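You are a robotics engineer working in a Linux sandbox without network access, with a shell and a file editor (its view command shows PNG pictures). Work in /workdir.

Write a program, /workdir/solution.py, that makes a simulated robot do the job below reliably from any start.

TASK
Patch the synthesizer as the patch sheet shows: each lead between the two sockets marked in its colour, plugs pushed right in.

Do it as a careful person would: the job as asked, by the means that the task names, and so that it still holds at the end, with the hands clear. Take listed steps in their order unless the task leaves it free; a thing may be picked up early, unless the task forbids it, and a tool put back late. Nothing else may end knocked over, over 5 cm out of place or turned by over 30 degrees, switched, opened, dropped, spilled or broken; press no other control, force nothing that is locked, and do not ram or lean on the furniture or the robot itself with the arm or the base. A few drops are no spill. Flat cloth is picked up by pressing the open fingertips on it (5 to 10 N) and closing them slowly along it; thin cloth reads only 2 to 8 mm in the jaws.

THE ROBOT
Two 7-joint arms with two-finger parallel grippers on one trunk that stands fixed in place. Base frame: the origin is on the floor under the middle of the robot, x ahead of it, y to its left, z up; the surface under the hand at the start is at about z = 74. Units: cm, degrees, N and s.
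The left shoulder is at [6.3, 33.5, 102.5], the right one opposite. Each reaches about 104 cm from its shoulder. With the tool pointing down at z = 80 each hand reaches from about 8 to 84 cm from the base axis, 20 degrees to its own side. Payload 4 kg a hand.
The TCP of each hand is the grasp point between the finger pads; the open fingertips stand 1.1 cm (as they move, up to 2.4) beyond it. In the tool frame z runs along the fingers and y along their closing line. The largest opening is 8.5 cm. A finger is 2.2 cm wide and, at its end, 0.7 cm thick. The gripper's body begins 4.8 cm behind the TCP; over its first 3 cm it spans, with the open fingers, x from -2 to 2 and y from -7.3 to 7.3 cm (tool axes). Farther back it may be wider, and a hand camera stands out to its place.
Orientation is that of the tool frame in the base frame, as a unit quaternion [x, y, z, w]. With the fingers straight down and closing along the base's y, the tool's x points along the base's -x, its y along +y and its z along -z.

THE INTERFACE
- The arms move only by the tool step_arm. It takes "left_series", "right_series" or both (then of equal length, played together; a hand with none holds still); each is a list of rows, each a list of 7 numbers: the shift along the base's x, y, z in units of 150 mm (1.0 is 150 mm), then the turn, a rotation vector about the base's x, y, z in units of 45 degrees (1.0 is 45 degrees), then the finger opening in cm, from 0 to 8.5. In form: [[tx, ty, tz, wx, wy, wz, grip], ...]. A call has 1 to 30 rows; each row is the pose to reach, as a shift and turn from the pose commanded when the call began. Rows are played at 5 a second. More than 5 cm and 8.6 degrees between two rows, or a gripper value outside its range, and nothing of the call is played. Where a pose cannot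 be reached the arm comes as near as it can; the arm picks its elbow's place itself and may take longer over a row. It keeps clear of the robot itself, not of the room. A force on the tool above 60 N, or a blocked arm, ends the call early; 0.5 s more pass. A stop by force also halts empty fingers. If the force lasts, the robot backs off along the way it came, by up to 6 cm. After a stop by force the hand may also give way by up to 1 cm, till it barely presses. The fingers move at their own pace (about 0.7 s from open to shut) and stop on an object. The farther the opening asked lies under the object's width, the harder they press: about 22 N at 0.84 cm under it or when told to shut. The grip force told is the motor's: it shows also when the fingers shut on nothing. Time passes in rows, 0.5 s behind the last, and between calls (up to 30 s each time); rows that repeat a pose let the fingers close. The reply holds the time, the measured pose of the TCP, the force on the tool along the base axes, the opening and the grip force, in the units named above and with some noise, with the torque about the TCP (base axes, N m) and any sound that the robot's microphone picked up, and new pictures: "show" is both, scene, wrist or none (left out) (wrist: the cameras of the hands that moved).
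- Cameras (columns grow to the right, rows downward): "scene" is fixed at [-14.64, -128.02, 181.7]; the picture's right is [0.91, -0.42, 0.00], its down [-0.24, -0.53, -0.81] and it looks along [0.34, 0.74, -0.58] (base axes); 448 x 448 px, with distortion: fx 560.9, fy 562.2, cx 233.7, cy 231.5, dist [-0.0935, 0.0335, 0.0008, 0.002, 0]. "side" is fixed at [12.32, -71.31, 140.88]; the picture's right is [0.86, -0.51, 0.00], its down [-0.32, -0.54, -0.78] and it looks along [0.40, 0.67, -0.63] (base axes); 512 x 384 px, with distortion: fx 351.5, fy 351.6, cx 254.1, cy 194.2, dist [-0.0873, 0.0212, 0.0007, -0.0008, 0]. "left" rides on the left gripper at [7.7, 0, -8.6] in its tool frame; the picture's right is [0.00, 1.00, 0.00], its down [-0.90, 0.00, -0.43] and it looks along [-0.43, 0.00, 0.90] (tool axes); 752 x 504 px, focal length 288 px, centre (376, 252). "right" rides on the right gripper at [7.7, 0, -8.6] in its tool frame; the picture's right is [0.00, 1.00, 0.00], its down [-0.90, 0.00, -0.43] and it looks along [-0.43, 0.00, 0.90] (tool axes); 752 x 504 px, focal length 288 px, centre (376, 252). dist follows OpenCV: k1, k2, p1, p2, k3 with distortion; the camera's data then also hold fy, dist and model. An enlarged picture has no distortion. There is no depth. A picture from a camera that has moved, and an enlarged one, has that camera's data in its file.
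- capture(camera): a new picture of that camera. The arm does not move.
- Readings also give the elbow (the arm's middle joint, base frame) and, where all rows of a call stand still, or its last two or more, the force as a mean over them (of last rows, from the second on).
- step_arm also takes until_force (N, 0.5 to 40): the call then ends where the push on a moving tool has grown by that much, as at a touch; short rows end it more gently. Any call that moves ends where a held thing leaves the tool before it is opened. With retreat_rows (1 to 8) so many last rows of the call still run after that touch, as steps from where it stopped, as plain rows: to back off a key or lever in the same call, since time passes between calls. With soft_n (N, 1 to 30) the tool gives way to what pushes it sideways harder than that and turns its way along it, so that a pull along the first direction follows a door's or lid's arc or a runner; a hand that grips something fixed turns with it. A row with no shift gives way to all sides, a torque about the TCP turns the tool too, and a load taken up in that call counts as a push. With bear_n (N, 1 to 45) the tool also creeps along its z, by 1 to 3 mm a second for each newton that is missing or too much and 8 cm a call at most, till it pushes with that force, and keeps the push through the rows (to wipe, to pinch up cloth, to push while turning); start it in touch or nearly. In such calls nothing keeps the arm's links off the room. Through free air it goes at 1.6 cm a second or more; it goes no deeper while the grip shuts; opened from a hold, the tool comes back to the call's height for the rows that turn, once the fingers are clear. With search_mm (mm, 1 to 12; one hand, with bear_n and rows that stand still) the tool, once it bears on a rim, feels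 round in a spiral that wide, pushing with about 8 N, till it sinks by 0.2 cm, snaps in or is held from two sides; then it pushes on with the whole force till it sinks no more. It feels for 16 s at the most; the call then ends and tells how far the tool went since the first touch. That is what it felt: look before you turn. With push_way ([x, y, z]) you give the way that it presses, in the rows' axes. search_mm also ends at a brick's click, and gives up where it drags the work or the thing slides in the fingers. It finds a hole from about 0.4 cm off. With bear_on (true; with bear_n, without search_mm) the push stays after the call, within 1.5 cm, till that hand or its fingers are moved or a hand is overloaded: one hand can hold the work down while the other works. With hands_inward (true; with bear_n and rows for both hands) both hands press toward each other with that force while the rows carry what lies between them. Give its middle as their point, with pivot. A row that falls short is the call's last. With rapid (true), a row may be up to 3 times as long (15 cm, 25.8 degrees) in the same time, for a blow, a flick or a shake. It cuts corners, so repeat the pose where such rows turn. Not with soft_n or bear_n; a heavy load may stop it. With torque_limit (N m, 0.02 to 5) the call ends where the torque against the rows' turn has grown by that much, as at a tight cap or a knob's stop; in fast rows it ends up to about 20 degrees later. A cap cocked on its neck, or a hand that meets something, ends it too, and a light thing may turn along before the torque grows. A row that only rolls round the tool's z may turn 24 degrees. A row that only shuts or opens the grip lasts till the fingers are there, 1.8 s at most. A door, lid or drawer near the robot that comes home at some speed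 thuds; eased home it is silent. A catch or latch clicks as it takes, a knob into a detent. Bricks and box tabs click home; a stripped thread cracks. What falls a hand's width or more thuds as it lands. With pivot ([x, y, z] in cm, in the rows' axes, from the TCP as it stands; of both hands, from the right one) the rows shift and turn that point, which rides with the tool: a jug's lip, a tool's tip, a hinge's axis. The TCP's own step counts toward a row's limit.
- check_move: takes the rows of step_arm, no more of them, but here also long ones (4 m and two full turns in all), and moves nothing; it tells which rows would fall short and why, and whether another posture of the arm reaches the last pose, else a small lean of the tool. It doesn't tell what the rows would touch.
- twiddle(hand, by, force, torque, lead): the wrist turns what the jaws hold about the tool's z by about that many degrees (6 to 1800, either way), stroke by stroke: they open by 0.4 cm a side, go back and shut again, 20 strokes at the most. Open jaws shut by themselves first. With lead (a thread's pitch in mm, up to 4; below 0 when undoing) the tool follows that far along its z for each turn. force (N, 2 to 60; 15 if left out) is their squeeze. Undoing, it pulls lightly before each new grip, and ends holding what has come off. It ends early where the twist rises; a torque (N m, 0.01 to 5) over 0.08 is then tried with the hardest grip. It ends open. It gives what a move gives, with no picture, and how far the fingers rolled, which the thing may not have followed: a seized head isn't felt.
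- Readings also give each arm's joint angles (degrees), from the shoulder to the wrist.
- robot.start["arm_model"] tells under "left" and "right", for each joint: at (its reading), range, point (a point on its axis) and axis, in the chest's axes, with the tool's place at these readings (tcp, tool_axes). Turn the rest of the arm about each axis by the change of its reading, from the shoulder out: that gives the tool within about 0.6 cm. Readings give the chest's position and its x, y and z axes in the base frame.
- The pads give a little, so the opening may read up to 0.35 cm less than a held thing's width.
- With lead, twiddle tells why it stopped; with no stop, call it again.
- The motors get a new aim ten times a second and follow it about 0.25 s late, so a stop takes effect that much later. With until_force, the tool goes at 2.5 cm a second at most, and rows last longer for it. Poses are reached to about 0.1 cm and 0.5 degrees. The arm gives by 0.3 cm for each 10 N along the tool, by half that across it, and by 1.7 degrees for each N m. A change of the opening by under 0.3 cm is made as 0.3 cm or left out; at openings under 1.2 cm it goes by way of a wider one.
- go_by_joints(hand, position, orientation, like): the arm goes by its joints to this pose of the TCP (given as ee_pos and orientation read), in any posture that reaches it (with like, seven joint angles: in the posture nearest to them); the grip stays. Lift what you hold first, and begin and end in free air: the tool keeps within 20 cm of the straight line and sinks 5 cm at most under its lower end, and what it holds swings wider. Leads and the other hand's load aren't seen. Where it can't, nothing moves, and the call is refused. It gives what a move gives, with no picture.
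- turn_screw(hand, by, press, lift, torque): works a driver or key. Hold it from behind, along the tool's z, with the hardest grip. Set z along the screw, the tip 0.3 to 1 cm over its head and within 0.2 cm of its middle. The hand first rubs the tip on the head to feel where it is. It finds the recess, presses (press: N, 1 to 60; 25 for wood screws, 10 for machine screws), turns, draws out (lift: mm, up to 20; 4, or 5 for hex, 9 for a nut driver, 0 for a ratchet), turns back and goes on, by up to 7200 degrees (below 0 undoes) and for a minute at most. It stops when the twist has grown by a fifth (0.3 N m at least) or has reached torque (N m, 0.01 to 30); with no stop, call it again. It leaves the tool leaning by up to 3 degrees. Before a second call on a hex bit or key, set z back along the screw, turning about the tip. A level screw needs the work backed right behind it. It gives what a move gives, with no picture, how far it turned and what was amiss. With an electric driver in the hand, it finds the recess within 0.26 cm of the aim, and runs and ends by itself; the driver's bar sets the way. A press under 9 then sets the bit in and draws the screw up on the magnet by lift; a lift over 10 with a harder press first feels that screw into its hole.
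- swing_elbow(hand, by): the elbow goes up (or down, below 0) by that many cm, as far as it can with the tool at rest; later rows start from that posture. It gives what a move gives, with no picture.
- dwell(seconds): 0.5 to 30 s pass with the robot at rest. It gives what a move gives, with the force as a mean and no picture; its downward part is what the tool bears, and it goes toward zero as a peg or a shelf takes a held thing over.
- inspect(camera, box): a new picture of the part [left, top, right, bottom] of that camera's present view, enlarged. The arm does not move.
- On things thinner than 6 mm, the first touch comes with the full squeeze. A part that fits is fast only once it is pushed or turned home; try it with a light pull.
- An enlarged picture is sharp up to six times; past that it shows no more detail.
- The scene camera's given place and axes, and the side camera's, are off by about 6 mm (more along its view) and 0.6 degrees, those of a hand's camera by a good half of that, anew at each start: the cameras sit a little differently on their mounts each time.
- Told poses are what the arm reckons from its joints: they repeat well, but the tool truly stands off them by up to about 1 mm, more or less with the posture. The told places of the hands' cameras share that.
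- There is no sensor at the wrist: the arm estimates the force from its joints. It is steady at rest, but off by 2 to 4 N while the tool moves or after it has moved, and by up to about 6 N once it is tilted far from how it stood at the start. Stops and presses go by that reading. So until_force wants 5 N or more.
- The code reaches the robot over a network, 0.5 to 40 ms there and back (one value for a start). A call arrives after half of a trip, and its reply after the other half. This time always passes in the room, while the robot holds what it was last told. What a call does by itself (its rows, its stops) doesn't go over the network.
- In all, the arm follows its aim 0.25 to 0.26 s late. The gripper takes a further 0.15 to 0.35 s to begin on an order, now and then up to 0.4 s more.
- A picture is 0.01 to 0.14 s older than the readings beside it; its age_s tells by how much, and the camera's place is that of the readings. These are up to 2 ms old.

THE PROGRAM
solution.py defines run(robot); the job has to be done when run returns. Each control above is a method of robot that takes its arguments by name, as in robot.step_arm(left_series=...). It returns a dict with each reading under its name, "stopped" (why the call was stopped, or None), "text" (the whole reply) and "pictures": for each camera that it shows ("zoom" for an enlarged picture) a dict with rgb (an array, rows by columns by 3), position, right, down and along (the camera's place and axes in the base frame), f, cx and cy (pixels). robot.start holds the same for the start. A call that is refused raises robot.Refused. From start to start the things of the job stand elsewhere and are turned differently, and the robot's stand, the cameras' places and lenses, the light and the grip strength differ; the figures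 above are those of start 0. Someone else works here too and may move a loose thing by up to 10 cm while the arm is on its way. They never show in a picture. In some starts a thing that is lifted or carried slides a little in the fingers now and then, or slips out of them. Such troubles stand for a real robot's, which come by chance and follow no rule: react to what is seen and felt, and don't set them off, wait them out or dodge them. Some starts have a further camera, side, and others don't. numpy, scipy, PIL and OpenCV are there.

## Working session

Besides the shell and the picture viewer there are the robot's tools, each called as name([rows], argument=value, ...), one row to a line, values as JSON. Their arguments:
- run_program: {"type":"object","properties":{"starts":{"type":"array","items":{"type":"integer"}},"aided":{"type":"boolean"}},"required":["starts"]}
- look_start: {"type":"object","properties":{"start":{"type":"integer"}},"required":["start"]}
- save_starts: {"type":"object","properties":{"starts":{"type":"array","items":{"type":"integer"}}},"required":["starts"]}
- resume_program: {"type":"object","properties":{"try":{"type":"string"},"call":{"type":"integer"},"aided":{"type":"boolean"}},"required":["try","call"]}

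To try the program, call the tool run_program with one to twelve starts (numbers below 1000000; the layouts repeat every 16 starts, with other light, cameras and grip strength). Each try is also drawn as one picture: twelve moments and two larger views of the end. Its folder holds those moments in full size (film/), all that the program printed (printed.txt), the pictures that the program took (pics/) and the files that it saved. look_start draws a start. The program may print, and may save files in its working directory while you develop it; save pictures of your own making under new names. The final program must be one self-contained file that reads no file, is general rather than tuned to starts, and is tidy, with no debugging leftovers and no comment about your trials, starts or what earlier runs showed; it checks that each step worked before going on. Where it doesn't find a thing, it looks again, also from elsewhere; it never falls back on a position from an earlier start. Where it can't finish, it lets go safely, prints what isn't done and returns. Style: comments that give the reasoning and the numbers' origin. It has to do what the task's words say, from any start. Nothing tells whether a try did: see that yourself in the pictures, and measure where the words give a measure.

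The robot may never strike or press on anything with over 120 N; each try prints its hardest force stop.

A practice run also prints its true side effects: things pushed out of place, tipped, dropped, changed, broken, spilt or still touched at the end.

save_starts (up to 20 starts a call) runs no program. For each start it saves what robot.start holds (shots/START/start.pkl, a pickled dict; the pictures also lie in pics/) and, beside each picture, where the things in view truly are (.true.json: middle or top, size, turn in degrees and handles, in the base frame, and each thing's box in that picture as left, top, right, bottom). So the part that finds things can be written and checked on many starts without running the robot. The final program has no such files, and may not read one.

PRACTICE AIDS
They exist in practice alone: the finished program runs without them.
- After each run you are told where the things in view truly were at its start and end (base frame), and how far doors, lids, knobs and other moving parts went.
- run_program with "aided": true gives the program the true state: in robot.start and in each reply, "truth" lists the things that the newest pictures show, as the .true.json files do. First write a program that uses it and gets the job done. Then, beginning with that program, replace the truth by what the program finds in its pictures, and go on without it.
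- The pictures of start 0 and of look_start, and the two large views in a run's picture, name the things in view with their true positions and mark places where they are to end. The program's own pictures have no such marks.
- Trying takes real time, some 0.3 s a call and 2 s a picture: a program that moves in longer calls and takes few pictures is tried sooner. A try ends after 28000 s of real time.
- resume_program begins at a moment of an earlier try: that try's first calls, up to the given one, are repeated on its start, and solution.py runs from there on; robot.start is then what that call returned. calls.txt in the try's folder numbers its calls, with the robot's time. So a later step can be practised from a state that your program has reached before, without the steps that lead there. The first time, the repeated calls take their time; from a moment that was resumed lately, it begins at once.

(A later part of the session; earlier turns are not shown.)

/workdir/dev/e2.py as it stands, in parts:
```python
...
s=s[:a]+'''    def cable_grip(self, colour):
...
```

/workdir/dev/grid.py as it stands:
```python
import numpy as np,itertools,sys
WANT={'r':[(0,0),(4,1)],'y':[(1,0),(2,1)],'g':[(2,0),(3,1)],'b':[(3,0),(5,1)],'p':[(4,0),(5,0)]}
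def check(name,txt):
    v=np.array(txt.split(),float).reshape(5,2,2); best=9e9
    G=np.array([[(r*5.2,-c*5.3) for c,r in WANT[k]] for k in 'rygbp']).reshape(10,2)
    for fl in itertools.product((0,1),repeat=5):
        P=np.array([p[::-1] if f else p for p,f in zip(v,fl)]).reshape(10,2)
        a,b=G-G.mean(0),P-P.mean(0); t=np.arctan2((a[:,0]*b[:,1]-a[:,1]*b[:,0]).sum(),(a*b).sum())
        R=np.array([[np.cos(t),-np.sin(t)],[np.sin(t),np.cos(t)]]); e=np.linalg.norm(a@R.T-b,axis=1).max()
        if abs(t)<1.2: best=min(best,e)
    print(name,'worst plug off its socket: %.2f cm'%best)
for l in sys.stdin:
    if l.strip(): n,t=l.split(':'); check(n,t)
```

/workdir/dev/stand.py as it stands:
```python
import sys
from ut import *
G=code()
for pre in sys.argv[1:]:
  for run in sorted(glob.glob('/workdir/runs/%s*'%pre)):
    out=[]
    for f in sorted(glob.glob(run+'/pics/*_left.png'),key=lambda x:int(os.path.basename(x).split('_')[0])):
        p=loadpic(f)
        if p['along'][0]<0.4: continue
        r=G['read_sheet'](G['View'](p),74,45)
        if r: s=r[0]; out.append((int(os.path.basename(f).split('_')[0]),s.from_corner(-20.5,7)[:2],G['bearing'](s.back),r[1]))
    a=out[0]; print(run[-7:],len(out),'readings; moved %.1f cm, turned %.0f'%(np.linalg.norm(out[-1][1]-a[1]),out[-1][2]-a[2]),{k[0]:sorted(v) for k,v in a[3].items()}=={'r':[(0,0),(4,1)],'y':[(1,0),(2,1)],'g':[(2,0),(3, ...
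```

```bash
cd /workdir; grep -n -i -E "open\(|pickle|imread|imwrite|\.save\(|np\.load|truth|debug|TODO|XXX|start [0-9]|trial|earlier run|layout|aided|hook" solution.py; echo ---; grep -n -E "^import|^from" solution.py; python3 -m pyflakes solution.py 2>&1 | head; sed -n 1,70p solution.py
```

```text
338:WIDE_GATES = (1.0, 0.5, 0.25, 0.12)     # for a fit that may start 1 cm off
1299:        They hook a little behind it, or their taper would wedge it off."""
---
20:import collections
21:import itertools
23:import cv2
24:import numpy as np
25:from scipy import ndimage
26:from scipy.optimize import least_squares
27:from scipy.spatial.transform import Rotation
python3.13: No module named pyflakes
"""Patch the synthesizer as its patch sheet shows.

The hand cameras find the panel, read the sheet and are calibrated on the
panel's sockets. Then each lead goes through the same steps:

    pick              the right hand takes a lying plug by its pin
    hand_over_first   the left hand takes that plug by its barrel
    catch             the right hand takes the other plug, which hangs below
    plug_first        the left hand pushes its plug in until it snaps
    hand_over_second  the left hand takes the other plug from the right
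    plug_second       and pushes that in too

So no plug is let go before it is in its socket. Each step checks its own
result by sight, by the fingers' opening, by force or by sound. The next step
follows from what the hands hold and what is plugged in, so the same loop also
recovers from a slip. At the end every plug is looked at again.

Lengths are in cm, angles in degrees and forces in N, in the base frame.
"""
import collections
import itertools

import cv2
import numpy as np
from scipy import ndimage
from scipy.optimize import least_squares
from scipy.spatial.transform import Rotation

# ---------------------------------------------------------------------------
# Sizes (cm), measured on rectified close-ups of the things themselves
# ---------------------------------------------------------------------------
TABLE_Z = 74.0              # from the task; only the first guess
PANEL_HEIGHT = 5.2          # the panel above the table
COLUMNS, COLUMN_PITCH, ROW_PITCH = 6, 5.3, 5.2
SOCKETS = [(c, r) for r in (0, 1) for c in range(COLUMNS)]   # row 0 is in front
RING_RADIUS = 0.94          # the dark ring printed round each socket
KNOB_ROW, KNOB_HEIGHT = 10.8, 1.8   # the knobs: behind the front row, above the panel
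CASE = (-4.0, 30.5, -3.9, 15.9)     # left, right, front, back, from socket (0, 0)

# A plug, along its axis from the tip: a steel pin, then the coloured barrel and tail.
PIN_END, PLUG_END = 3.0, 7.4
PIN_RADIUS, BARREL_RADIUS, CABLE_RADIUS = 0.31, 0.7, 0.2
CABLE_LENGTH = 29.0

FINGERTIP = 2.4             # nearly shut fingertips beyond the TCP (from the task)
CAMERA_PLACE = np.array([7.7, 0.0, -8.6])   # in the tool frame (from the task)

HAND_LENGTH = 31.0          # wrist joint to TCP (from the arm model)
# Shoulder to wrist: links of 42.1 and 31.4 give 24.3 to 73.5 between the elbow's stops.
WRIST_REACH = (26.0, 71.0)

UP = np.array([0.0, 0.0, 1.0])


class Trouble(Exception):
    """A step did not work; the caller looks again and retries."""


class Stuck(Exception):
    """Any further move could do harm, so the job ends here."""


# ---------------------------------------------------------------------------
# Geometry
# ---------------------------------------------------------------------------
def unit(v):
    v = np.asarray(v, float)
    return v / np.linalg.norm(v)
```

```bash
cd /workdir/runs/056_start3212; sed -n 155,246p calls.txt | tr '\n' ';'; python3 - <<'E'
from PIL import Image, ImageDraw
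names=['159_right','162_zoom','164_zoom','178_right','182_zoom','184_zoom','194_right','197_zoom','209_right','212_zoom','224_right','241_right']
W,H=450,320
im=Image.new('RGB',(W*4,H*3))
for i,n in enumerate(names):
    p=Image.open('pics/%s.png'%n).convert('RGB'); p.thumbnail((W,H)); d=ImageDraw.Draw(p); d.text((3,3),n,fill=(255,255,0)); im.paste(p,((i%4)*W,(i//4)*H))
im.save('/workdir/tmp/m3212.png')
E
```

```text
155 343.8 s step_arm;156 345.1 s step_arm;157 346.6 s step_arm;158 349.1 s step_arm;159 353.2 s step_arm;160 353.2 s capture;161 358.0 s step_arm;162 359.8 s step_arm;163 359.8 s inspect;164 361.3 s step_arm;165 361.3 s inspect;166 363.9 s step_arm;167 366.0 s step_arm;168 367.8 s step_arm;169 369.1 s step_arm;170 370.4 s step_arm;171 371.9 s step_arm;172 374.4 s step_arm;173 377.9 s step_arm;174 377.9 s capture;175 383.3 s step_arm;176 385.1 s step_arm;177 385.1 s inspect;178 386.8 s step_arm;179 386.8 s inspect;180 389.5 s step_arm;181 391.6 s step_arm;182 393.6 s step_arm;183 394.9 s step_arm;184 396.2 s step_arm;185 397.7 s step_arm;186 400.2 s step_arm;187 404.4 s step_arm;188 404.4 s capture;189 409.2 s step_arm;190 416.1 s step_arm;191 418.1 s step_arm;192 420.2 s step_arm;193 436.0 s step_arm;194 439.4 s step_arm;195 443.9 s step_arm;196 454.5 s step_arm;197 456.6 s step_arm;198 458.5 s step_arm;199 470.4 s step_arm;200 471.9 s step_arm;201 473.8 s step_arm;202 473.8 s capture;203 477.9 s step_arm;204 479.6 s step_arm;205 479.6 s inspect;206 481.1 s step_arm;207 481.1 s inspect;208 483.8 s step_arm;209 485.9 s step_arm;210 488.0 s step_arm;211 489.9 s step_arm;212 506.3 s step_arm;213 511.0 s step_arm;214 513.4 s step_arm;215 517.3 s step_arm;216 517.3 s inspect;217 519.0 s step_arm;218 519.0 s inspect;219 522.8 s step_arm;220 523.9 s step_arm;221 526.1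 s step_arm;222 528.0 s step_arm;223 530.1 s step_arm;224 531.4 s step_arm;225 533.5 s step_arm;226 537.1 s step_arm;227 538.6 s step_arm;228 540.4 s step_arm;229 541.4 s swing_elbow;230 541.4 s inspect;231 543.0 s step_arm;232 543.0 s inspect;233 545.2 s step_arm;234 547.3 s step_arm;235 549.6 s step_arm;236 552.5 s step_arm;237 556.1 s step_arm;238 556.1 s capture;239 557.5 s inspect;240 565.1 s step_arm;241 566.2 s swing_elbow;242 566.2 s inspect;243 566.2 s capture;244 569.1 s step_arm;245 572.1 s step_arm;246 572.8 s step_arm;
```

View /workdir/tmp/m3212.png

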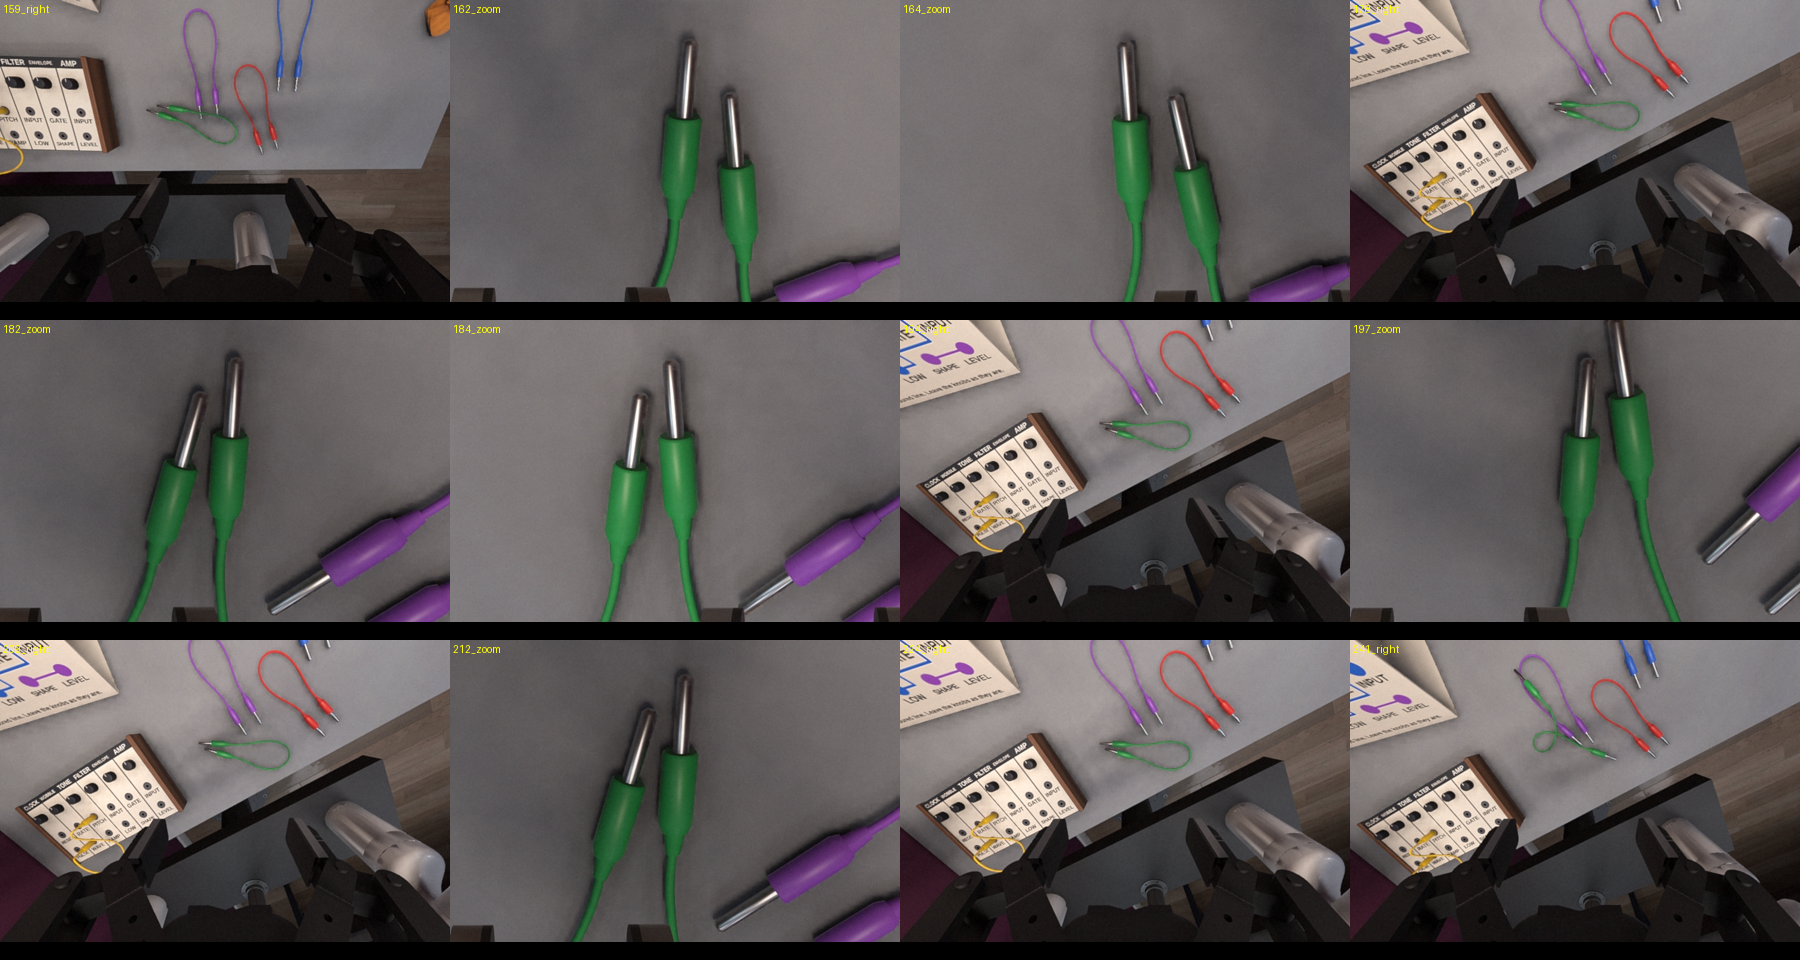

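run_program(starts=[640000,640002,640003,640004,640005,640006,640010,640015])

```text
start 640000: the program ran to its end; ended at 1060 s after 458 calls; force stops 0; side effects: none; picture: runs/057_start640000/film.png
truly, at the start (base frame, cm): red patch lead middle [54.5, -33.8, 74.4]; red plug middle [43.3, -35.6, 74.7], turned -92.0 degrees; red plug middle [43.5, -31.7, 74.7], turned 88.0 degrees; yellow patch lead middle [48.7, -15.0, 74.3]; yellow plug middle [37.6, -17.0, 74.7], turned -90.0 degrees; yellow plug middle [37.6, -13.0, 74.7], turned 90.0 degrees; green patch lead middle [45.9, -7.5, 74.3]; green plug middle [34.8, -9.7, 74.7], turned -89.0 degrees; green plug middle [34.7, -5.8, 74.7], turned 92.0 degrees; blue patch lead middle [52.6, -40.5, 74.3]; blue plug middle [41.6, -42.9, 74.7], turned -86.0 degrees; blue plug middle [41.4, -39.0, 74.7], turned 94.0 degrees; purple patch lead middle [55.0, -20.9, 74.3]; purple plug middle [44.4, -24.6, 74.7], turned -81.0 degrees; purple plug middle [43.7, -20.7, 74.7], turned 99.0 degrees; synthesizer envelope knob middle [48.3, 10.3, 80.0], turned to 135.0 degrees (shut 0.0, open 270.0)
truly, at the end (base frame, cm): red patch lead middle [44.6, 22.3, 88.2]; red plug middle [43.0, 11.9, 79.9], turned -56.0 degrees; red plug middle [44.1, 33.7, 79.9], turned -172.0 degrees; yellow patch lead middle [39.8, 25.6, 83.0]; yellow plug middle [42.6, 28.6, 79.9], turned 180.0 degrees; yellow plug middle [46.0, 22.1, 79.9], turned -24.0 degrees; green patch lead middle [47.3, 21.0, 86.5]; green plug middle [44.5, 17.0, 79.9], turned -24.0 degrees; green plug middle [41.1, 23.6, 79.9], turned -177.0 degrees; blue patch lead middle [36.6, 13.3, 83.0]; blue plug middle [39.5, 18.5, 79.9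], turned -176.0 degrees; blue plug middle [41.4, 6.9, 79.9], turned -51.0 degrees; purple patch lead middle [33.8, 12.7, 82.3]; purple plug middle [38.0, 13.4, 79.9], turned -176.0 degrees; purple plug middle [36.5, 8.4, 79.9], turned -75.0 degrees; synthesizer amp knob middle [46.8, 5.2, 80.0], turned to 135.0 degrees (shut 0.0, open 270.0)
truly, parts that move: synthesizer envelope knob turns from 0 (shut) to 270 (open) degrees: 135 at the start, 135 to 135 on the way, 135 at the end; synthesizer tone knob turns from 0 (shut) to 270 (open) degrees: 135 at the start, 135 to 135 on the way, 135 at the end; synthesizer filter knob turns from 0 (shut) to 270 (open) degrees: 135 at the start, 135 to 135 on the way, 135 at the end; synthesizer clock knob turns from 0 (shut) to 270 (open) degrees: 135 at the start, 135 to 135 on the way, 135 at the end; synthesizer amp knob turns from 0 (shut) to 270 (open) degrees: 135 at the start, 135 to 135 on the way, 135 at the end; synthesizer wobble knob turns from 0 (shut) to 270 (open) degrees: 135 at the start, 135 to 135 on the way, 135 at the end
Done: 5 leads are patched as the sheet shows.

start 640002: the program ran to its end; ended at 1066 s after 463 calls; force stops 0; side effects: none; picture: runs/057_start640002/film.png
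truly, at the start (base frame, cm): red patch lead middle [53.0, -32.2, 74.3]; red plug middle [42.2, -35.4, 74.7], turned -84.0 degrees; red plug middle [41.8, -31.5, 74.7], turned 97.0 degrees; yellow patch lead middle [48.7, -15.0, 74.3]; yellow plug middle [37.6, -17.0, 74.7], turned -90.0 degrees; yellow plug middle [37.6, -13.0, 74.7], turned 90.0 degrees; green patch lead middle [45.5, -7.9, 74.3]; green plug middle [34.4, -10.0, 74.7], turned -90.0 degrees; green plug middle [34.3, -6.0, 74.7], turned 91.0 degrees; blue patch lead middle [49.5, -41.3, 74.3]; blue plug middle [38.4, -43.5, 74.7], turned -89.0 degrees; blue plug middle [38.4, -39.5, 74.7], turned 91.0 degrees; purple patch lead middle [47.2, -23.3, 74.3]; purple plug middle [35.9, -24.3, 74.7], turned -96.0 degrees; purple plug middle [36.3, -20.3, 74.7], turned 85.0 degrees; synthesizer amp knob middle [44.5, 5.6, 80.0], turned to 135.0 degrees (shut 0.0, open 270.0)
truly, at the end (base frame, cm): red patch lead middle [40.2, 22.3, 88.2]; red plug middle [39.9, 11.8, 79.9], turned -52.0 degrees; red plug middle [38.5, 33.5, 79.9], turned -171.0 degrees; yellow patch lead middle [35.2, 25.1, 83.0]; yellow plug middle [37.6, 28.3, 79.9], turned -171.0 degrees; yellow plug middle [41.8, 22.2, 79.9], turned -26.0 degrees; green patch lead middle [34.3, 19.9, 83.0]; green plug middle [36.7, 23.1, 79.9], turned -172.0 degrees; green plug middle [40.8, 17.0, 79.9], turned -25.0 degrees; blue patch lead middle [33.5, 12.5, 83.0]; blue plug middle [35.7, 17.9, 79.9], turned -170.0 degrees; blue plug middle [39.0, 6.5, 79.9], turned -45.0 degrees; purple patch lead middle [30.8, 11.7, 82.3]; purple plug middle [34.8, 12.7, 79.9], turned -172.0 degrees; purple plug middle [33.9, 7.5, 79.9], turned -70.0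 degrees; synthesizer amp knob middle [44.5, 5.6, 80.0], turned to 135.0 degrees (shut 0.0, open 270.0)
truly, parts that move: synthesizer amp knob turns from 0 (shut) to 270 (open) degrees: 135 at the start, 135 to 135 on the way, 135 at the end; synthesizer tone knob turns from 0 (shut) to 270 (open) degrees: 135 at the start, 135 to 135 on the way, 135 at the end; synthesizer filter knob turns from 0 (shut) to 270 (open) degrees: 135 at the start, 135 to 135 on the way, 135 at the end; synthesizer envelope knob turns from 0 (shut) to 270 (open) degrees: 135 at the start, 135 to 135 on the way, 135 at the end; synthesizer clock knob turns from 0 (shut) to 270 (open) degrees: 135 at the start, 135 to 135 on the way, 135 at the end; synthesizer wobble knob turns from 0 (shut) to 270 (open) degrees: 135 at the start, 135 to 135 on the way, 135 at the end
Done: 5 leads are patched as the sheet shows.

start 640003: the program ran to its end; ended at 1127 s after 481 calls; force stops 0; side effects: none; picture: runs/057_start640003/film.png
truly, at the start (base frame, cm): red patch lead middle [44.5, -25.9, 74.3]; red plug middle [33.7, -29.8, 74.7], turned -84.0 degrees; red plug middle [33.3, -25.9, 74.7], turned 96.0 degrees; yellow patch lead middle [48.7, -5.2, 74.5]; yellow plug middle [37.6, -6.9, 74.7], turned -90.0 degrees; yellow plug middle [37.6, -3.0, 74.7], turned -90.0 degrees; green patch lead middle [58.0, -3.1, 74.3]; green plug middle [46.9, -4.9, 74.7], turned -91.0 degrees; green plug middle [46.9, -1.0, 74.7], turned 90.0 degrees; blue patch lead middle [53.7, -31.4, 74.3]; blue plug middle [42.6, -33.4, 74.7], turned -90.0 degrees; blue plug middle [42.7, -29.7, 74.7], turned 93.0 degrees; purple patch lead middle [48.7, -11.8, 74.3]; purple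 plug middle [37.6, -13.8, 74.7], turned -90.0 degrees; purple plug middle [37.6, -9.8, 74.7], turned 90.0 degrees; synthesizer amp knob middle [51.7, 17.3, 80.0], turned to 135.0 degrees (shut 0.0, open 270.0)
truly, at the end (base frame, cm): red patch lead middle [39.8, 29.5, 87.6]; red plug middle [44.5, 20.0, 79.9], turned -18.0 degrees; red plug middle [31.6, 37.7, 79.9], turned -165.0 degrees; yellow patch lead middle [32.4, 30.0, 83.5]; yellow plug middle [33.7, 32.8, 79.9], turned 179.0 degrees; yellow plug middle [40.5, 29.8, 79.9], turned 23.0 degrees; green patch lead middle [41.5, 29.7, 86.7]; green plug middle [42.5, 24.9, 79.9], turned 7.0 degrees; green plug middle [35.7, 27.9, 79.9], turned -169.0 degrees; blue patch lead middle [44.6, 19.9, 86.5]; blue plug middle [46.5, 15.1, 79.9], turned -14.0 degrees; blue plug middle [37.7, 23.0, 79.9], turned -165.0 degrees; purple patch lead middle [36.4, 16.3, 82.7]; purple plug middle [39.7, 18.0, 79.9], turned -175.0 degrees; purple plug middle [41.7, 13.1, 79.9], turned -36.0 degrees; synthesizer clock knob middle [41.6, 41.8, 80.0], turned to 135.0 degrees (shut 0.0, open 270.0)
truly, parts that move: synthesizer amp knob turns from 0 (shut) to 270 (open) degrees: 135 at the start, 135 to 135 on the way, 135 at the end; synthesizer filter knob turns from 0 (shut) to 270 (open) degrees: 135 at the start, 135 to 135 on the way, 135 at the end; synthesizer envelope knob turns from 0 (shut) to 270 (open) degrees: 135 at the start, 135 to 135 on the way, 135 at the end; synthesizer tone knob turns from 0 (shut) to 270 (open) degrees: 135 at the start, 135 to 135 on the way, 135 at the end; synthesizer clock knob turns from 0 (shut) to 270 (open) degrees: 135 at the start, 135 to 135 on the way, 135 at the end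; synthesizer wobble knob turns from 0 (shut) to 270 (open) degrees: 135 at the start, 135 to 135 on the way, 135 at the end
Done: 5 leads are patched as the sheet shows.

start 640004: the program ran to its end; ended at 1072 s after 457 calls; force stops 0; side effects: none; picture: runs/057_start640004/film.png
truly, at the start (base frame, cm): red patch lead middle [49.3, -28.0, 74.3]; red plug middle [38.4, -31.1, 74.7], turned -85.0 degrees; red plug middle [38.0, -27.1, 74.7], turned 96.0 degrees; yellow patch lead middle [48.7, -9.9, 74.3]; yellow plug middle [37.6, -12.0, 74.7], turned -90.0 degrees; yellow plug middle [37.6, -8.0, 74.7], turned 90.0 degrees; green patch lead middle [48.7, -0.1, 74.3]; green plug middle [37.5, -1.2, 74.7], turned -95.0 degrees; green plug middle [37.8, 2.7, 74.7], turned 86.0 degrees; blue patch lead middle [53.7, -36.4, 74.3]; blue plug middle [42.6, -38.4, 74.7], turned -90.0 degrees; blue plug middle [42.6, -34.4, 74.7], turned 90.0 degrees; purple patch lead middle [48.4, -16.7, 74.3]; purple plug middle [37.4, -19.0, 74.7], turned -88.0 degrees; purple plug middle [37.2, -15.0, 74.7], turned 92.0 degrees; synthesizer amp knob middle [44.1, 11.0, 80.0], turned to 135.0 degrees (shut 0.0, open 270.0)
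truly, at the end (base frame, cm): red patch lead middle [38.6, 29.6, 84.2]; red plug middle [42.9, 39.6, 79.9], turned -178.0 degrees; red plug middle [40.6, 17.9, 79.9], turned -61.0 degrees; yellow patch lead middle [38.2, 31.7, 82.9]; yellow plug middle [41.1, 34.6, 79.9], turned -176.0 degrees; yellow plug middle [44.2, 27.9, 79.9], turned -27.0 degrees; green patch lead middle [36.7, 27.5, 82.5]; green plug middle [39.3, 29.6, 79.9], turned 180.0 degrees; green plug middle [42.4, 22.9, 79.9], turned -31.0 degrees; blue patch lead middle [42.3, 18.2, 87.3]; blue plug middle [38.8, 12.9, 79.9], turned -50.0 degrees; blue plug middle [37.5, 24.7, 79.9], turned -171.0 degrees; purple patch lead middle [37.4, 14.4, 88.8]; purple plug middle [33.9, 14.7, 79.9], turned -76.0 degrees; purple plug middle [35.7, 19.7, 79.9], turned -173.0 degrees; synthesizer filter knob middle [47.7, 21.0, 80.0], turned to 135.0 degrees (shut 0.0, open 270.0)
truly, parts that move: synthesizer amp knob turns from 0 (shut) to 270 (open) degrees: 135 at the start, 135 to 135 on the way, 135 at the end; synthesizer filter knob turns from 0 (shut) to 270 (open) degrees: 135 at the start, 135 to 135 on the way, 135 at the end; synthesizer envelope knob turns from 0 (shut) to 270 (open) degrees: 135 at the start, 135 to 135 on the way, 135 at the end; synthesizer tone knob turns from 0 (shut) to 270 (open) degrees: 135 at the start, 135 to 135 on the way, 135 at the end; synthesizer clock knob turns from 0 (shut) to 270 (open) degrees: 135 at the start, 135 to 135 on the way, 135 at the end; synthesizer wobble knob turns from 0 (shut) to 270 (open) degrees: 135 at the start, 135 to 135 on the way, 135 at the end
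Done: 5 leads are patched as the sheet shows.

start 640005: the program ran to its end; ended at 1108 s after 472 calls; force stops 0; side effects: none; picture: runs/057_start640005/film.png
truly, at the start (base frame, cm): red patch lead middle [47.5, -20.1, 74.3]; red plug middle [36.2, -20.5, 74.7], turned -100.0 degrees; red plug middle [36.9, -16.6, 74.7], turned 80.0 degrees; yellow patch lead middle [43.7, 0.1, 74.3]; yellow plug middle [32.6, -2.0, 74.7], turned -90.0 degrees; yellow plug middle [32.6, 2.0, 74.7], turned 90.0 degrees; green patch lead middle [51.7, 10.4, 74.3]; green plug middle [41.4, 5.8, 74.7], turned -76.0 degrees; green plug middle [40.4, 9.6, 74.7], turned 105.0 degrees; blue patch lead middle [48.7, -26.8, 74.4]; blue plug middle [37.6, -28.4, 74.7], turned -90.0 degrees; blue plug middle [37.6, -24.4, 74.7], turned 90.0 degrees; purple patch lead middle [43.7, -6.8, 74.3]; purple plug middle [32.6, -8.8, 74.7], turned -90.0 degrees; purple plug middle [32.6, -4.8, 74.7], turned 90.0 degrees; synthesizer amp knob middle [47.3, 23.1, 80.0], turned to 135.0 degrees (shut 0.0, open 270.0)
truly, at the end (base frame, cm): red patch lead middle [30.8, 33.2, 85.3]; red plug middle [26.7, 43.0, 79.9], turned 179.0 degrees; red plug middle [40.1, 25.7, 79.9], turned -9.0 degrees; yellow patch lead middle [33.2, 39.9, 86.2]; yellow plug middle [35.8, 35.4, 79.9], turned 16.0 degrees; yellow plug middle [28.9, 38.1, 79.9], turned -177.0 degrees; green patch lead middle [30.0, 30.9, 82.9]; green plug middle [31.0, 33.3, 79.9], turned 178.0 degrees; green plug middle [37.9, 30.5, 79.9], turned 16.0 degrees; blue patch lead middle [34.2, 22.9, 83.9]; blue plug middle [33.2, 28.4, 79.9], turned -175.0 degrees; blue plug middle [42.2, 20.8,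 79.9], turned -4.0 degrees; purple patch lead middle [39.9, 21.5, 88.5]; purple plug middle [37.5, 18.7, 79.9], turned -32.0 degrees; purple plug middle [35.3, 23.6, 79.9], turned -179.0 degrees; synthesizer tone knob middle [40.9, 37.6, 80.0], turned to 135.0 degrees (shut 0.0, open 270.0)
truly, parts that move: synthesizer amp knob turns from 0 (shut) to 270 (open) degrees: 135 at the start, 135 to 135 on the way, 135 at the end; synthesizer filter knob turns from 0 (shut) to 270 (open) degrees: 135 at the start, 135 to 135 on the way, 135 at the end; synthesizer tone knob turns from 0 (shut) to 270 (open) degrees: 135 at the start, 135 to 135 on the way, 135 at the end; synthesizer envelope knob turns from 0 (shut) to 270 (open) degrees: 135 at the start, 135 to 135 on the way, 135 at the end; synthesizer clock knob turns from 0 (shut) to 270 (open) degrees: 135 at the start, 135 to 135 on the way, 135 at the end; synthesizer wobble knob turns from 0 (shut) to 270 (open) degrees: 135 at the start, 135 to 135 on the way, 135 at the end
Done: 5 leads are patched as the sheet shows.

start 640006: the program ran to its end; ended at 1060 s after 455 calls; force stops 0; side effects: none; picture: runs/057_start640006/film.png
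truly, at the start (base frame, cm): red patch lead middle [37.5, -26.9, 74.3]; red plug middle [26.9, -30.8, 74.7], turned -80.0 degrees; red plug middle [26.2, -26.9, 74.7], turned 100.0 degrees; yellow patch lead middle [43.7, -10.0, 74.3]; yellow plug middle [32.6, -12.0, 74.7], turned -90.0 degrees; yellow plug middle [32.6, -8.0, 74.7], turned 90.0 degrees; green patch lead middle [49.7, -2.7, 74.3]; green plug middle [38.5, -4.1, 74.7], turned -93.0 degrees; green plug middle [38.7, -0.2, 74.7], turned 88.0 degrees; blue patch lead middle [51.1, -36.4, 74.3]; blue plug middle [39.9, -37.8, 74.7], turned -93.0 degrees; blue plug middle [40.0, -33.9, 74.7], turned 88.0 degrees; purple patch lead middle [44.2, -17.6, 74.3]; purple plug middle [33.0, -19.3, 74.7], turned -92.0 degrees; purple plug middle [33.1, -15.3, 74.7], turned 89.0 degrees; synthesizer amp knob middle [46.9, 7.4, 80.0], turned to 135.0 degrees (shut 0.0, open 270.0)
truly, at the end (base frame, cm): red patch lead middle [41.1, 23.5, 88.2]; red plug middle [41.9, 13.3, 79.9], turned -57.0 degrees; red plug middle [38.9, 34.9, 79.9], turned -164.0 degrees; yellow patch lead middle [36.1, 26.3, 83.0]; yellow plug middle [38.4, 29.6, 79.9], turned -175.0 degrees; yellow plug middle [43.0, 23.8, 79.9], turned -15.0 degrees; green patch lead middle [35.5, 21.3, 83.0]; green plug middle [37.8, 24.3, 79.9], turned 179.0 degrees; green plug middle [42.4, 18.5, 79.9], turned -16.0 degrees; blue patch lead middle [35.4, 13.7, 83.0]; blue plug middle [37.3, 19.1, 79.9], turned -176.0 degrees; blue plug middle [41.4, 8.0, 79.9], turned -38.0 degrees; purple patch lead middle [32.8, 12.5, 82.3]; purple plug middle [36.7, 13.8, 79.9], turned -169.0 degrees; purple plug middle [36.2, 8.5, 79.9], turned -67.0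 degrees; synthesizer amp knob middle [46.9, 7.4, 80.0], turned to 135.0 degrees (shut 0.0, open 270.0)
truly, parts that move: synthesizer amp knob turns from 0 (shut) to 270 (open) degrees: 135 at the start, 135 to 135 on the way, 135 at the end; synthesizer tone knob turns from 0 (shut) to 270 (open) degrees: 135 at the start, 135 to 135 on the way, 135 at the end; synthesizer filter knob turns from 0 (shut) to 270 (open) degrees: 135 at the start, 135 to 135 on the way, 135 at the end; synthesizer envelope knob turns from 0 (shut) to 270 (open) degrees: 135 at the start, 135 to 135 on the way, 135 at the end; synthesizer clock knob turns from 0 (shut) to 270 (open) degrees: 135 at the start, 135 to 135 on the way, 135 at the end; synthesizer wobble knob turns from 0 (shut) to 270 (open) degrees: 135 at the start, 135 to 135 on the way, 135 at the end
Done: 5 leads are patched as the sheet shows.

start 640010: the program ran to its end; ended at 1079 s after 458 calls; force stops 0; side effects: none; picture: runs/057_start640010/film.png
truly, at the start (base frame, cm): red patch lead middle [44.4, -18.1, 74.3]; red plug middle [33.3, -20.5, 74.7], turned -90.0 degrees; red plug middle [33.3, -16.5, 74.7], turned 91.0 degrees; yellow patch lead middle [43.7, -0.2, 74.3]; yellow plug middle [32.6, -2.0, 74.7], turned -90.0 degrees; yellow plug middle [32.6, 2.0, 74.7], turned 90.0 degrees; green patch lead middle [45.8, 6.2, 74.4]; green plug middle [34.5, 5.4, 74.7], turned -98.0 degrees; green plug middle [35.0, 9.3, 74.7], turned 82.0 degrees; blue patch lead middle [49.2, -24.0, 74.4]; blue plug middle [38.9, -28.6, 74.7], turned -75.0 degrees; blue plug middle [37.9, -24.8, 74.7], turned 105.0 degrees; purple patch lead middle [43.7, -6.9, 74.3]; purple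 plug middle [32.6, -8.8, 74.7], turned -90.0 degrees; purple plug middle [32.6, -4.8, 74.7], turned 90.0 degrees; synthesizer amp knob middle [49.4, 19.9, 80.0], turned to 135.0 degrees (shut 0.0, open 270.0)
truly, at the end (base frame, cm): red patch lead middle [39.9, 34.4, 87.9]; red plug middle [43.0, 24.2, 79.9], turned -33.0 degrees; red plug middle [34.4, 44.2, 79.9], turned -171.0 degrees; yellow patch lead middle [33.7, 35.9, 83.1]; yellow plug middle [35.3, 39.0, 79.9], turned -175.0 degrees; yellow plug middle [41.3, 34.6, 79.9], turned -1.0 degrees; green patch lead middle [34.5, 30.9, 83.3]; green plug middle [36.1, 33.7, 79.9], turned 177.0 degrees; green plug middle [42.1, 29.4, 79.9], turned 4.0 degrees; blue patch lead middle [36.5, 23.3, 83.0]; blue plug middle [37.0, 28.5, 79.9], turned -177.0 degrees; blue plug middle [43.9, 18.9, 79.9], turned -28.0 degrees; purple patch lead middle [41.8, 19.9, 88.8]; purple plug middle [38.8, 18.0, 79.9], turned -49.0 degrees; purple plug middle [37.9, 23.3, 79.9], turned -173.0 degrees; synthesizer envelope knob middle [48.6, 25.1, 80.0], turned to 135.0 degrees (shut 0.0, open 270.0)
truly, parts that move: synthesizer amp knob turns from 0 (shut) to 270 (open) degrees: 135 at the start, 135 to 135 on the way, 135 at the end; synthesizer envelope knob turns from 0 (shut) to 270 (open) degrees: 135 at the start, 135 to 135 on the way, 135 at the end; synthesizer filter knob turns from 0 (shut) to 270 (open) degrees: 135 at the start, 135 to 135 on the way, 135 at the end; synthesizer tone knob turns from 0 (shut) to 270 (open) degrees: 135 at the start, 135 to 135 on the way, 135 at the end; synthesizer clock knob turns from 0 (shut) to 270 (open) degrees: 135 at the start, 135 to 135 on the way, 135 at the end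; synthesizer wobble knob turns from 0 (shut) to 270 (open) degrees: 135 at the start, 135 to 135 on the way, 135 at the end
Done: 5 leads are patched as the sheet shows.

start 640015: the program ran to its end; ended at 1065 s after 459 calls; force stops 0; side effects: none; picture: runs/057_start640015/film.png
truly, at the start (base frame, cm): red patch lead middle [54.6, -33.3, 74.3]; red plug middle [43.7, -36.2, 74.7], turned -86.0 degrees; red plug middle [43.4, -32.2, 74.7], turned 95.0 degrees; yellow patch lead middle [48.7, -15.0, 74.3]; yellow plug middle [37.6, -17.0, 74.7], turned -90.0 degrees; yellow plug middle [37.6, -13.0, 74.7], turned 90.0 degrees; green patch lead middle [49.9, -0.2, 74.4]; green plug middle [40.2, -6.0, 74.7], turned -68.0 degrees; green plug middle [38.7, -2.4, 74.7], turned 113.0 degrees; blue patch lead middle [53.7, -41.4, 74.3]; blue plug middle [42.6, -43.4, 74.7], turned -90.0 degrees; blue plug middle [42.6, -39.4, 74.7], turned 90.0 degrees; purple patch lead middle [48.7, -21.8, 74.3]; purple plug middle [37.6, -23.8, 74.7], turned -90.0 degrees; purple plug middle [37.6, -19.8, 74.7], turned 90.0 degrees; synthesizer amp knob middle [54.2, 7.8, 80.1], turned to 135.0 degrees (shut 0.0, open 270.0)
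truly, at the end (base frame, cm): red patch lead middle [46.7, 23.5, 87.4]; red plug middle [48.1, 12.6, 79.9], turned -42.0 degrees; red plug middle [41.1, 33.2, 79.9], turned -167.0 degrees; yellow patch lead middle [48.0, 28.1, 85.9]; yellow plug middle [47.2, 23.1, 79.9], turned -14.0 degrees; yellow plug middle [41.5, 27.9, 79.9], turned -164.0 degrees; green patch lead middle [40.2, 19.1, 83.0]; green plug middle [42.0, 22.7, 79.9], turned -167.0 degrees; green plug middle [47.6, 17.8, 79.9], turned 19.0 degrees; blue patch lead middle [47.9, 13.1, 88.4]; blue plug middle [48.6, 7.3, 79.9], turned -28.0 degrees; blue plug middle [42.5, 17.4, 79.9], turned -167.0 degrees; purple patch lead middle [46.1, 8.2, 89.2]; purple plug middle [43.4, 6.8, 79.9], turned -56.0 degrees; purple plug middle [42.9, 12.1, 79.9], turned -166.0 degrees; synthesizer tone knob middle [52.7, 23.6, 80.0], turned to 135.0 degrees (shut 0.0, open 270.0)
truly, parts that move: synthesizer amp knob turns from 0 (shut) to 270 (open) degrees: 135 at the start, 135 to 135 on the way, 135 at the end; synthesizer tone knob turns from 0 (shut) to 270 (open) degrees: 135 at the start, 135 to 135 on the way, 135 at the end; synthesizer filter knob turns from 0 (shut) to 270 (open) degrees: 135 at the start, 135 to 135 on the way, 135 at the end; synthesizer envelope knob turns from 0 (shut) to 270 (open) degrees: 135 at the start, 135 to 135 on the way, 135 at the end; synthesizer clock knob turns from 0 (shut) to 270 (open) degrees: 135 at the start, 135 to 135 on the way, 135 at the end; synthesizer wobble knob turns from 0 (shut) to 270 (open) degrees: 135 at the start, 135 to 135 on the way, 135 at the end
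Done: 5 leads are patched as the sheet shows.
```

```bash
cd /workdir/dev; python3 grid.py <<'E'
640000: 43.0 11.9 44.1 33.7 42.6 28.6 46.0 22.1 44.5 17.0 41.1 23.6 39.5 18.5 41.4 6.9 38.0 13.4 36.5 8.4
640002: 39.9 11.8 38.5 33.5 37.6 28.3 41.8 22.2 36.7 23.1 40.8 17.0 35.7 17.9 39.0 6.5 34.8 12.7 33.9 7.5
640003: 44.5 20.0 31.6 37.7 33.7 32.8 40.5 29.8 42.5 24.9 35.7 27.9 46.5 15.1 37.7 23.0 39.7 18.0 41.7 13.1
640004: 42.9 39.6 40.6 17.9 41.1 34.6 44.2 27.9 39.3 29.6 42.4 22.9 38.8 12.9 37.5 24.7 33.9 14.7 35.7 19.7
640005: 26.7 43.0 40.1 25.7 35.8 35.4 28.9 38.1 31.0 33.3 37.9 30.5 33.2 28.4 42.2 20.8 37.5 18.7 35.3 23.6
640006: 41.9 13.3 38.9 34.9 38.4 29.6 43.0 23.8 37.8 24.3 42.4 18.5 37.3 19.1 41.4 8.0 36.7 13.8 36.2 8.5
640010: 43.0 24.2 34.4 44.2 35.3 39.0 41.3 34.6 36.1 33.7 42.1 29.4 37.0 28.5 43.9 18.9 38.8 18.0 37.9 23.3
640015: 48.1 12.6 41.1 33.2 47.2 23.1 41.5 27.9 42.0 22.7 47.6 17.8 48.6 7.3 42.5 17.4 43.4 6.8 42.9 12.1
E
python3 stand.py 057; grep -H Setback ../runs/056*/printed.txt ../runs/057*/printed.txt | cut -c1-220; cmp ../solution.py ../runs/057_start640000/solution.py && echo same
```

```text
640000 worst plug off its socket: 0.06 cm
640002 worst plug off its socket: 0.05 cm
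640003 worst plug off its socket: 0.08 cm
640004 worst plug off its socket: 0.04 cm
640005 worst plug off its socket: 0.05 cm
640006 worst plug off its socket: 0.06 cm
640010 worst plug off its socket: 0.07 cm
640015 worst plug off its socket: 0.06 cm
t640000 1 readings; moved 0.0 cm, turned 0 True
t640002 1 readings; moved 0.0 cm, turned 0 True
t640003 2 readings; moved 0.0 cm, turned 0 True
t640004 1 readings; moved 0.0 cm, turned 0 True
t640005 1 readings; moved 0.0 cm, turned 0 True
t640006 1 readings; moved 0.0 cm, turned 0 True
t640010 1 readings; moved 0.0 cm, turned 0 True
t640015 1 readings; moved 0.0 cm, turned 0 True
../runs/056_start1608/printed.txt:Setback: green hand_over_first: the lead is caught on something.
../runs/056_start1611/printed.txt:Setback: survey: the pictures of the panel disagree.
../runs/056_start3211/printed.txt:Setback: green catch: the free plug was not seen hanging.
../runs/056_start3211/printed.txt:Setback: green catch: the fingers missed the pin.
../runs/056_start3212/printed.txt:Setback: green hand_over_first: a move was stopped: stopped in row 11 (right hand): the held thing left the tool; the commanded pose is now the measured one.
../runs/056_start3212/printed.txt:Setback: green pick: the fingers came down on something.
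../runs/056_start3212/printed.txt:Setback: green pick: the fingers came down on something.
../runs/056_start3212/printed.txt:Setback: green pick: the fingers came down on something.
../runs/056_start4811/printed.txt:Setback: green catch: the free plug was not seen hanging.
../runs/056_start4811/printed.txt:Setback: green plug_first: the pin did not find the socket.
../runs/056_start6411/printed.txt:Setback: green catch: the free plug was not seen hanging.
same
```

View /workdir/runs/057_start640005/film.png

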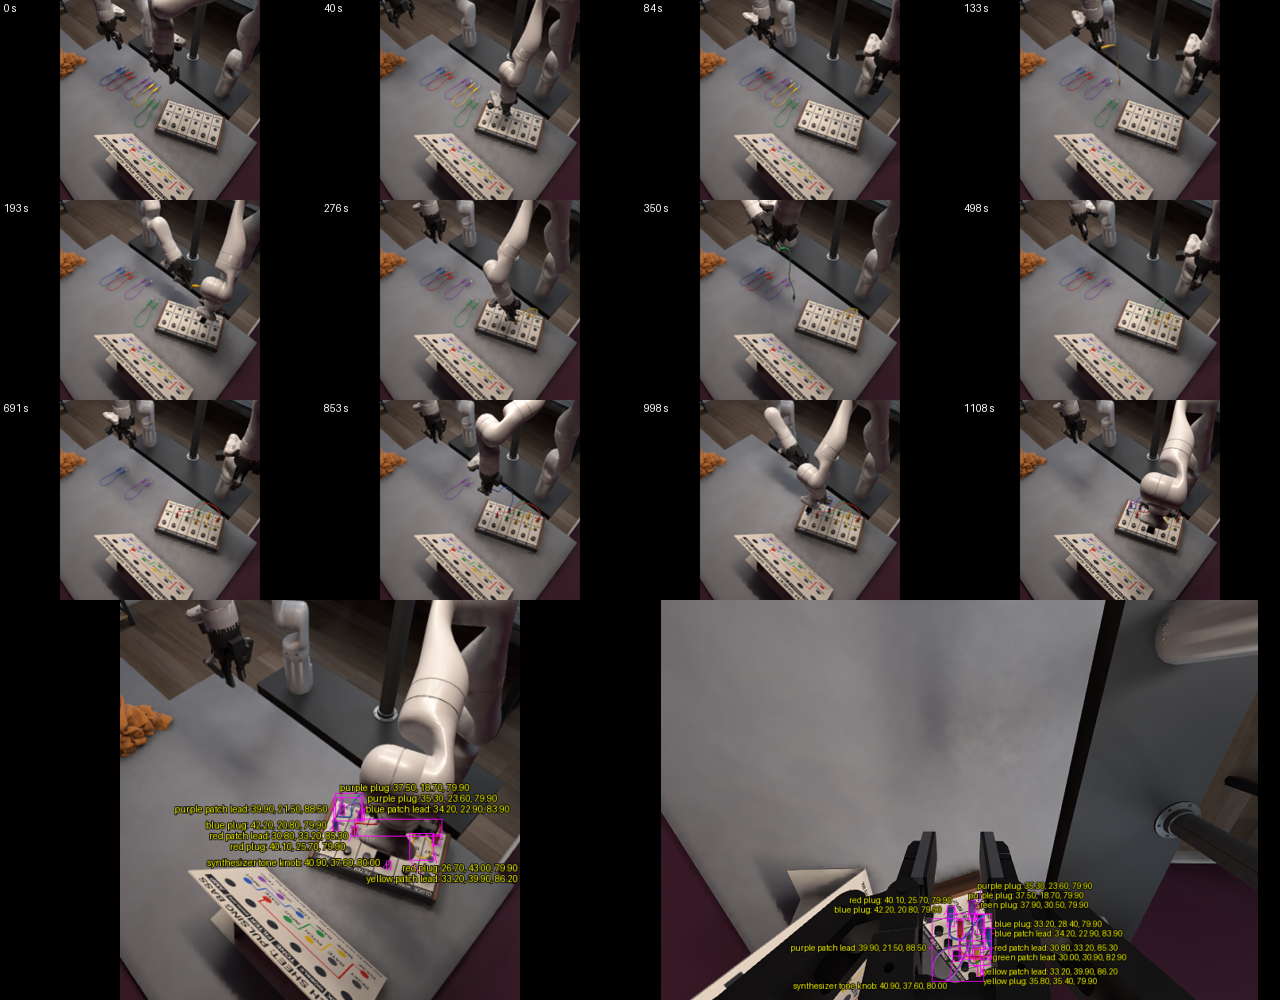

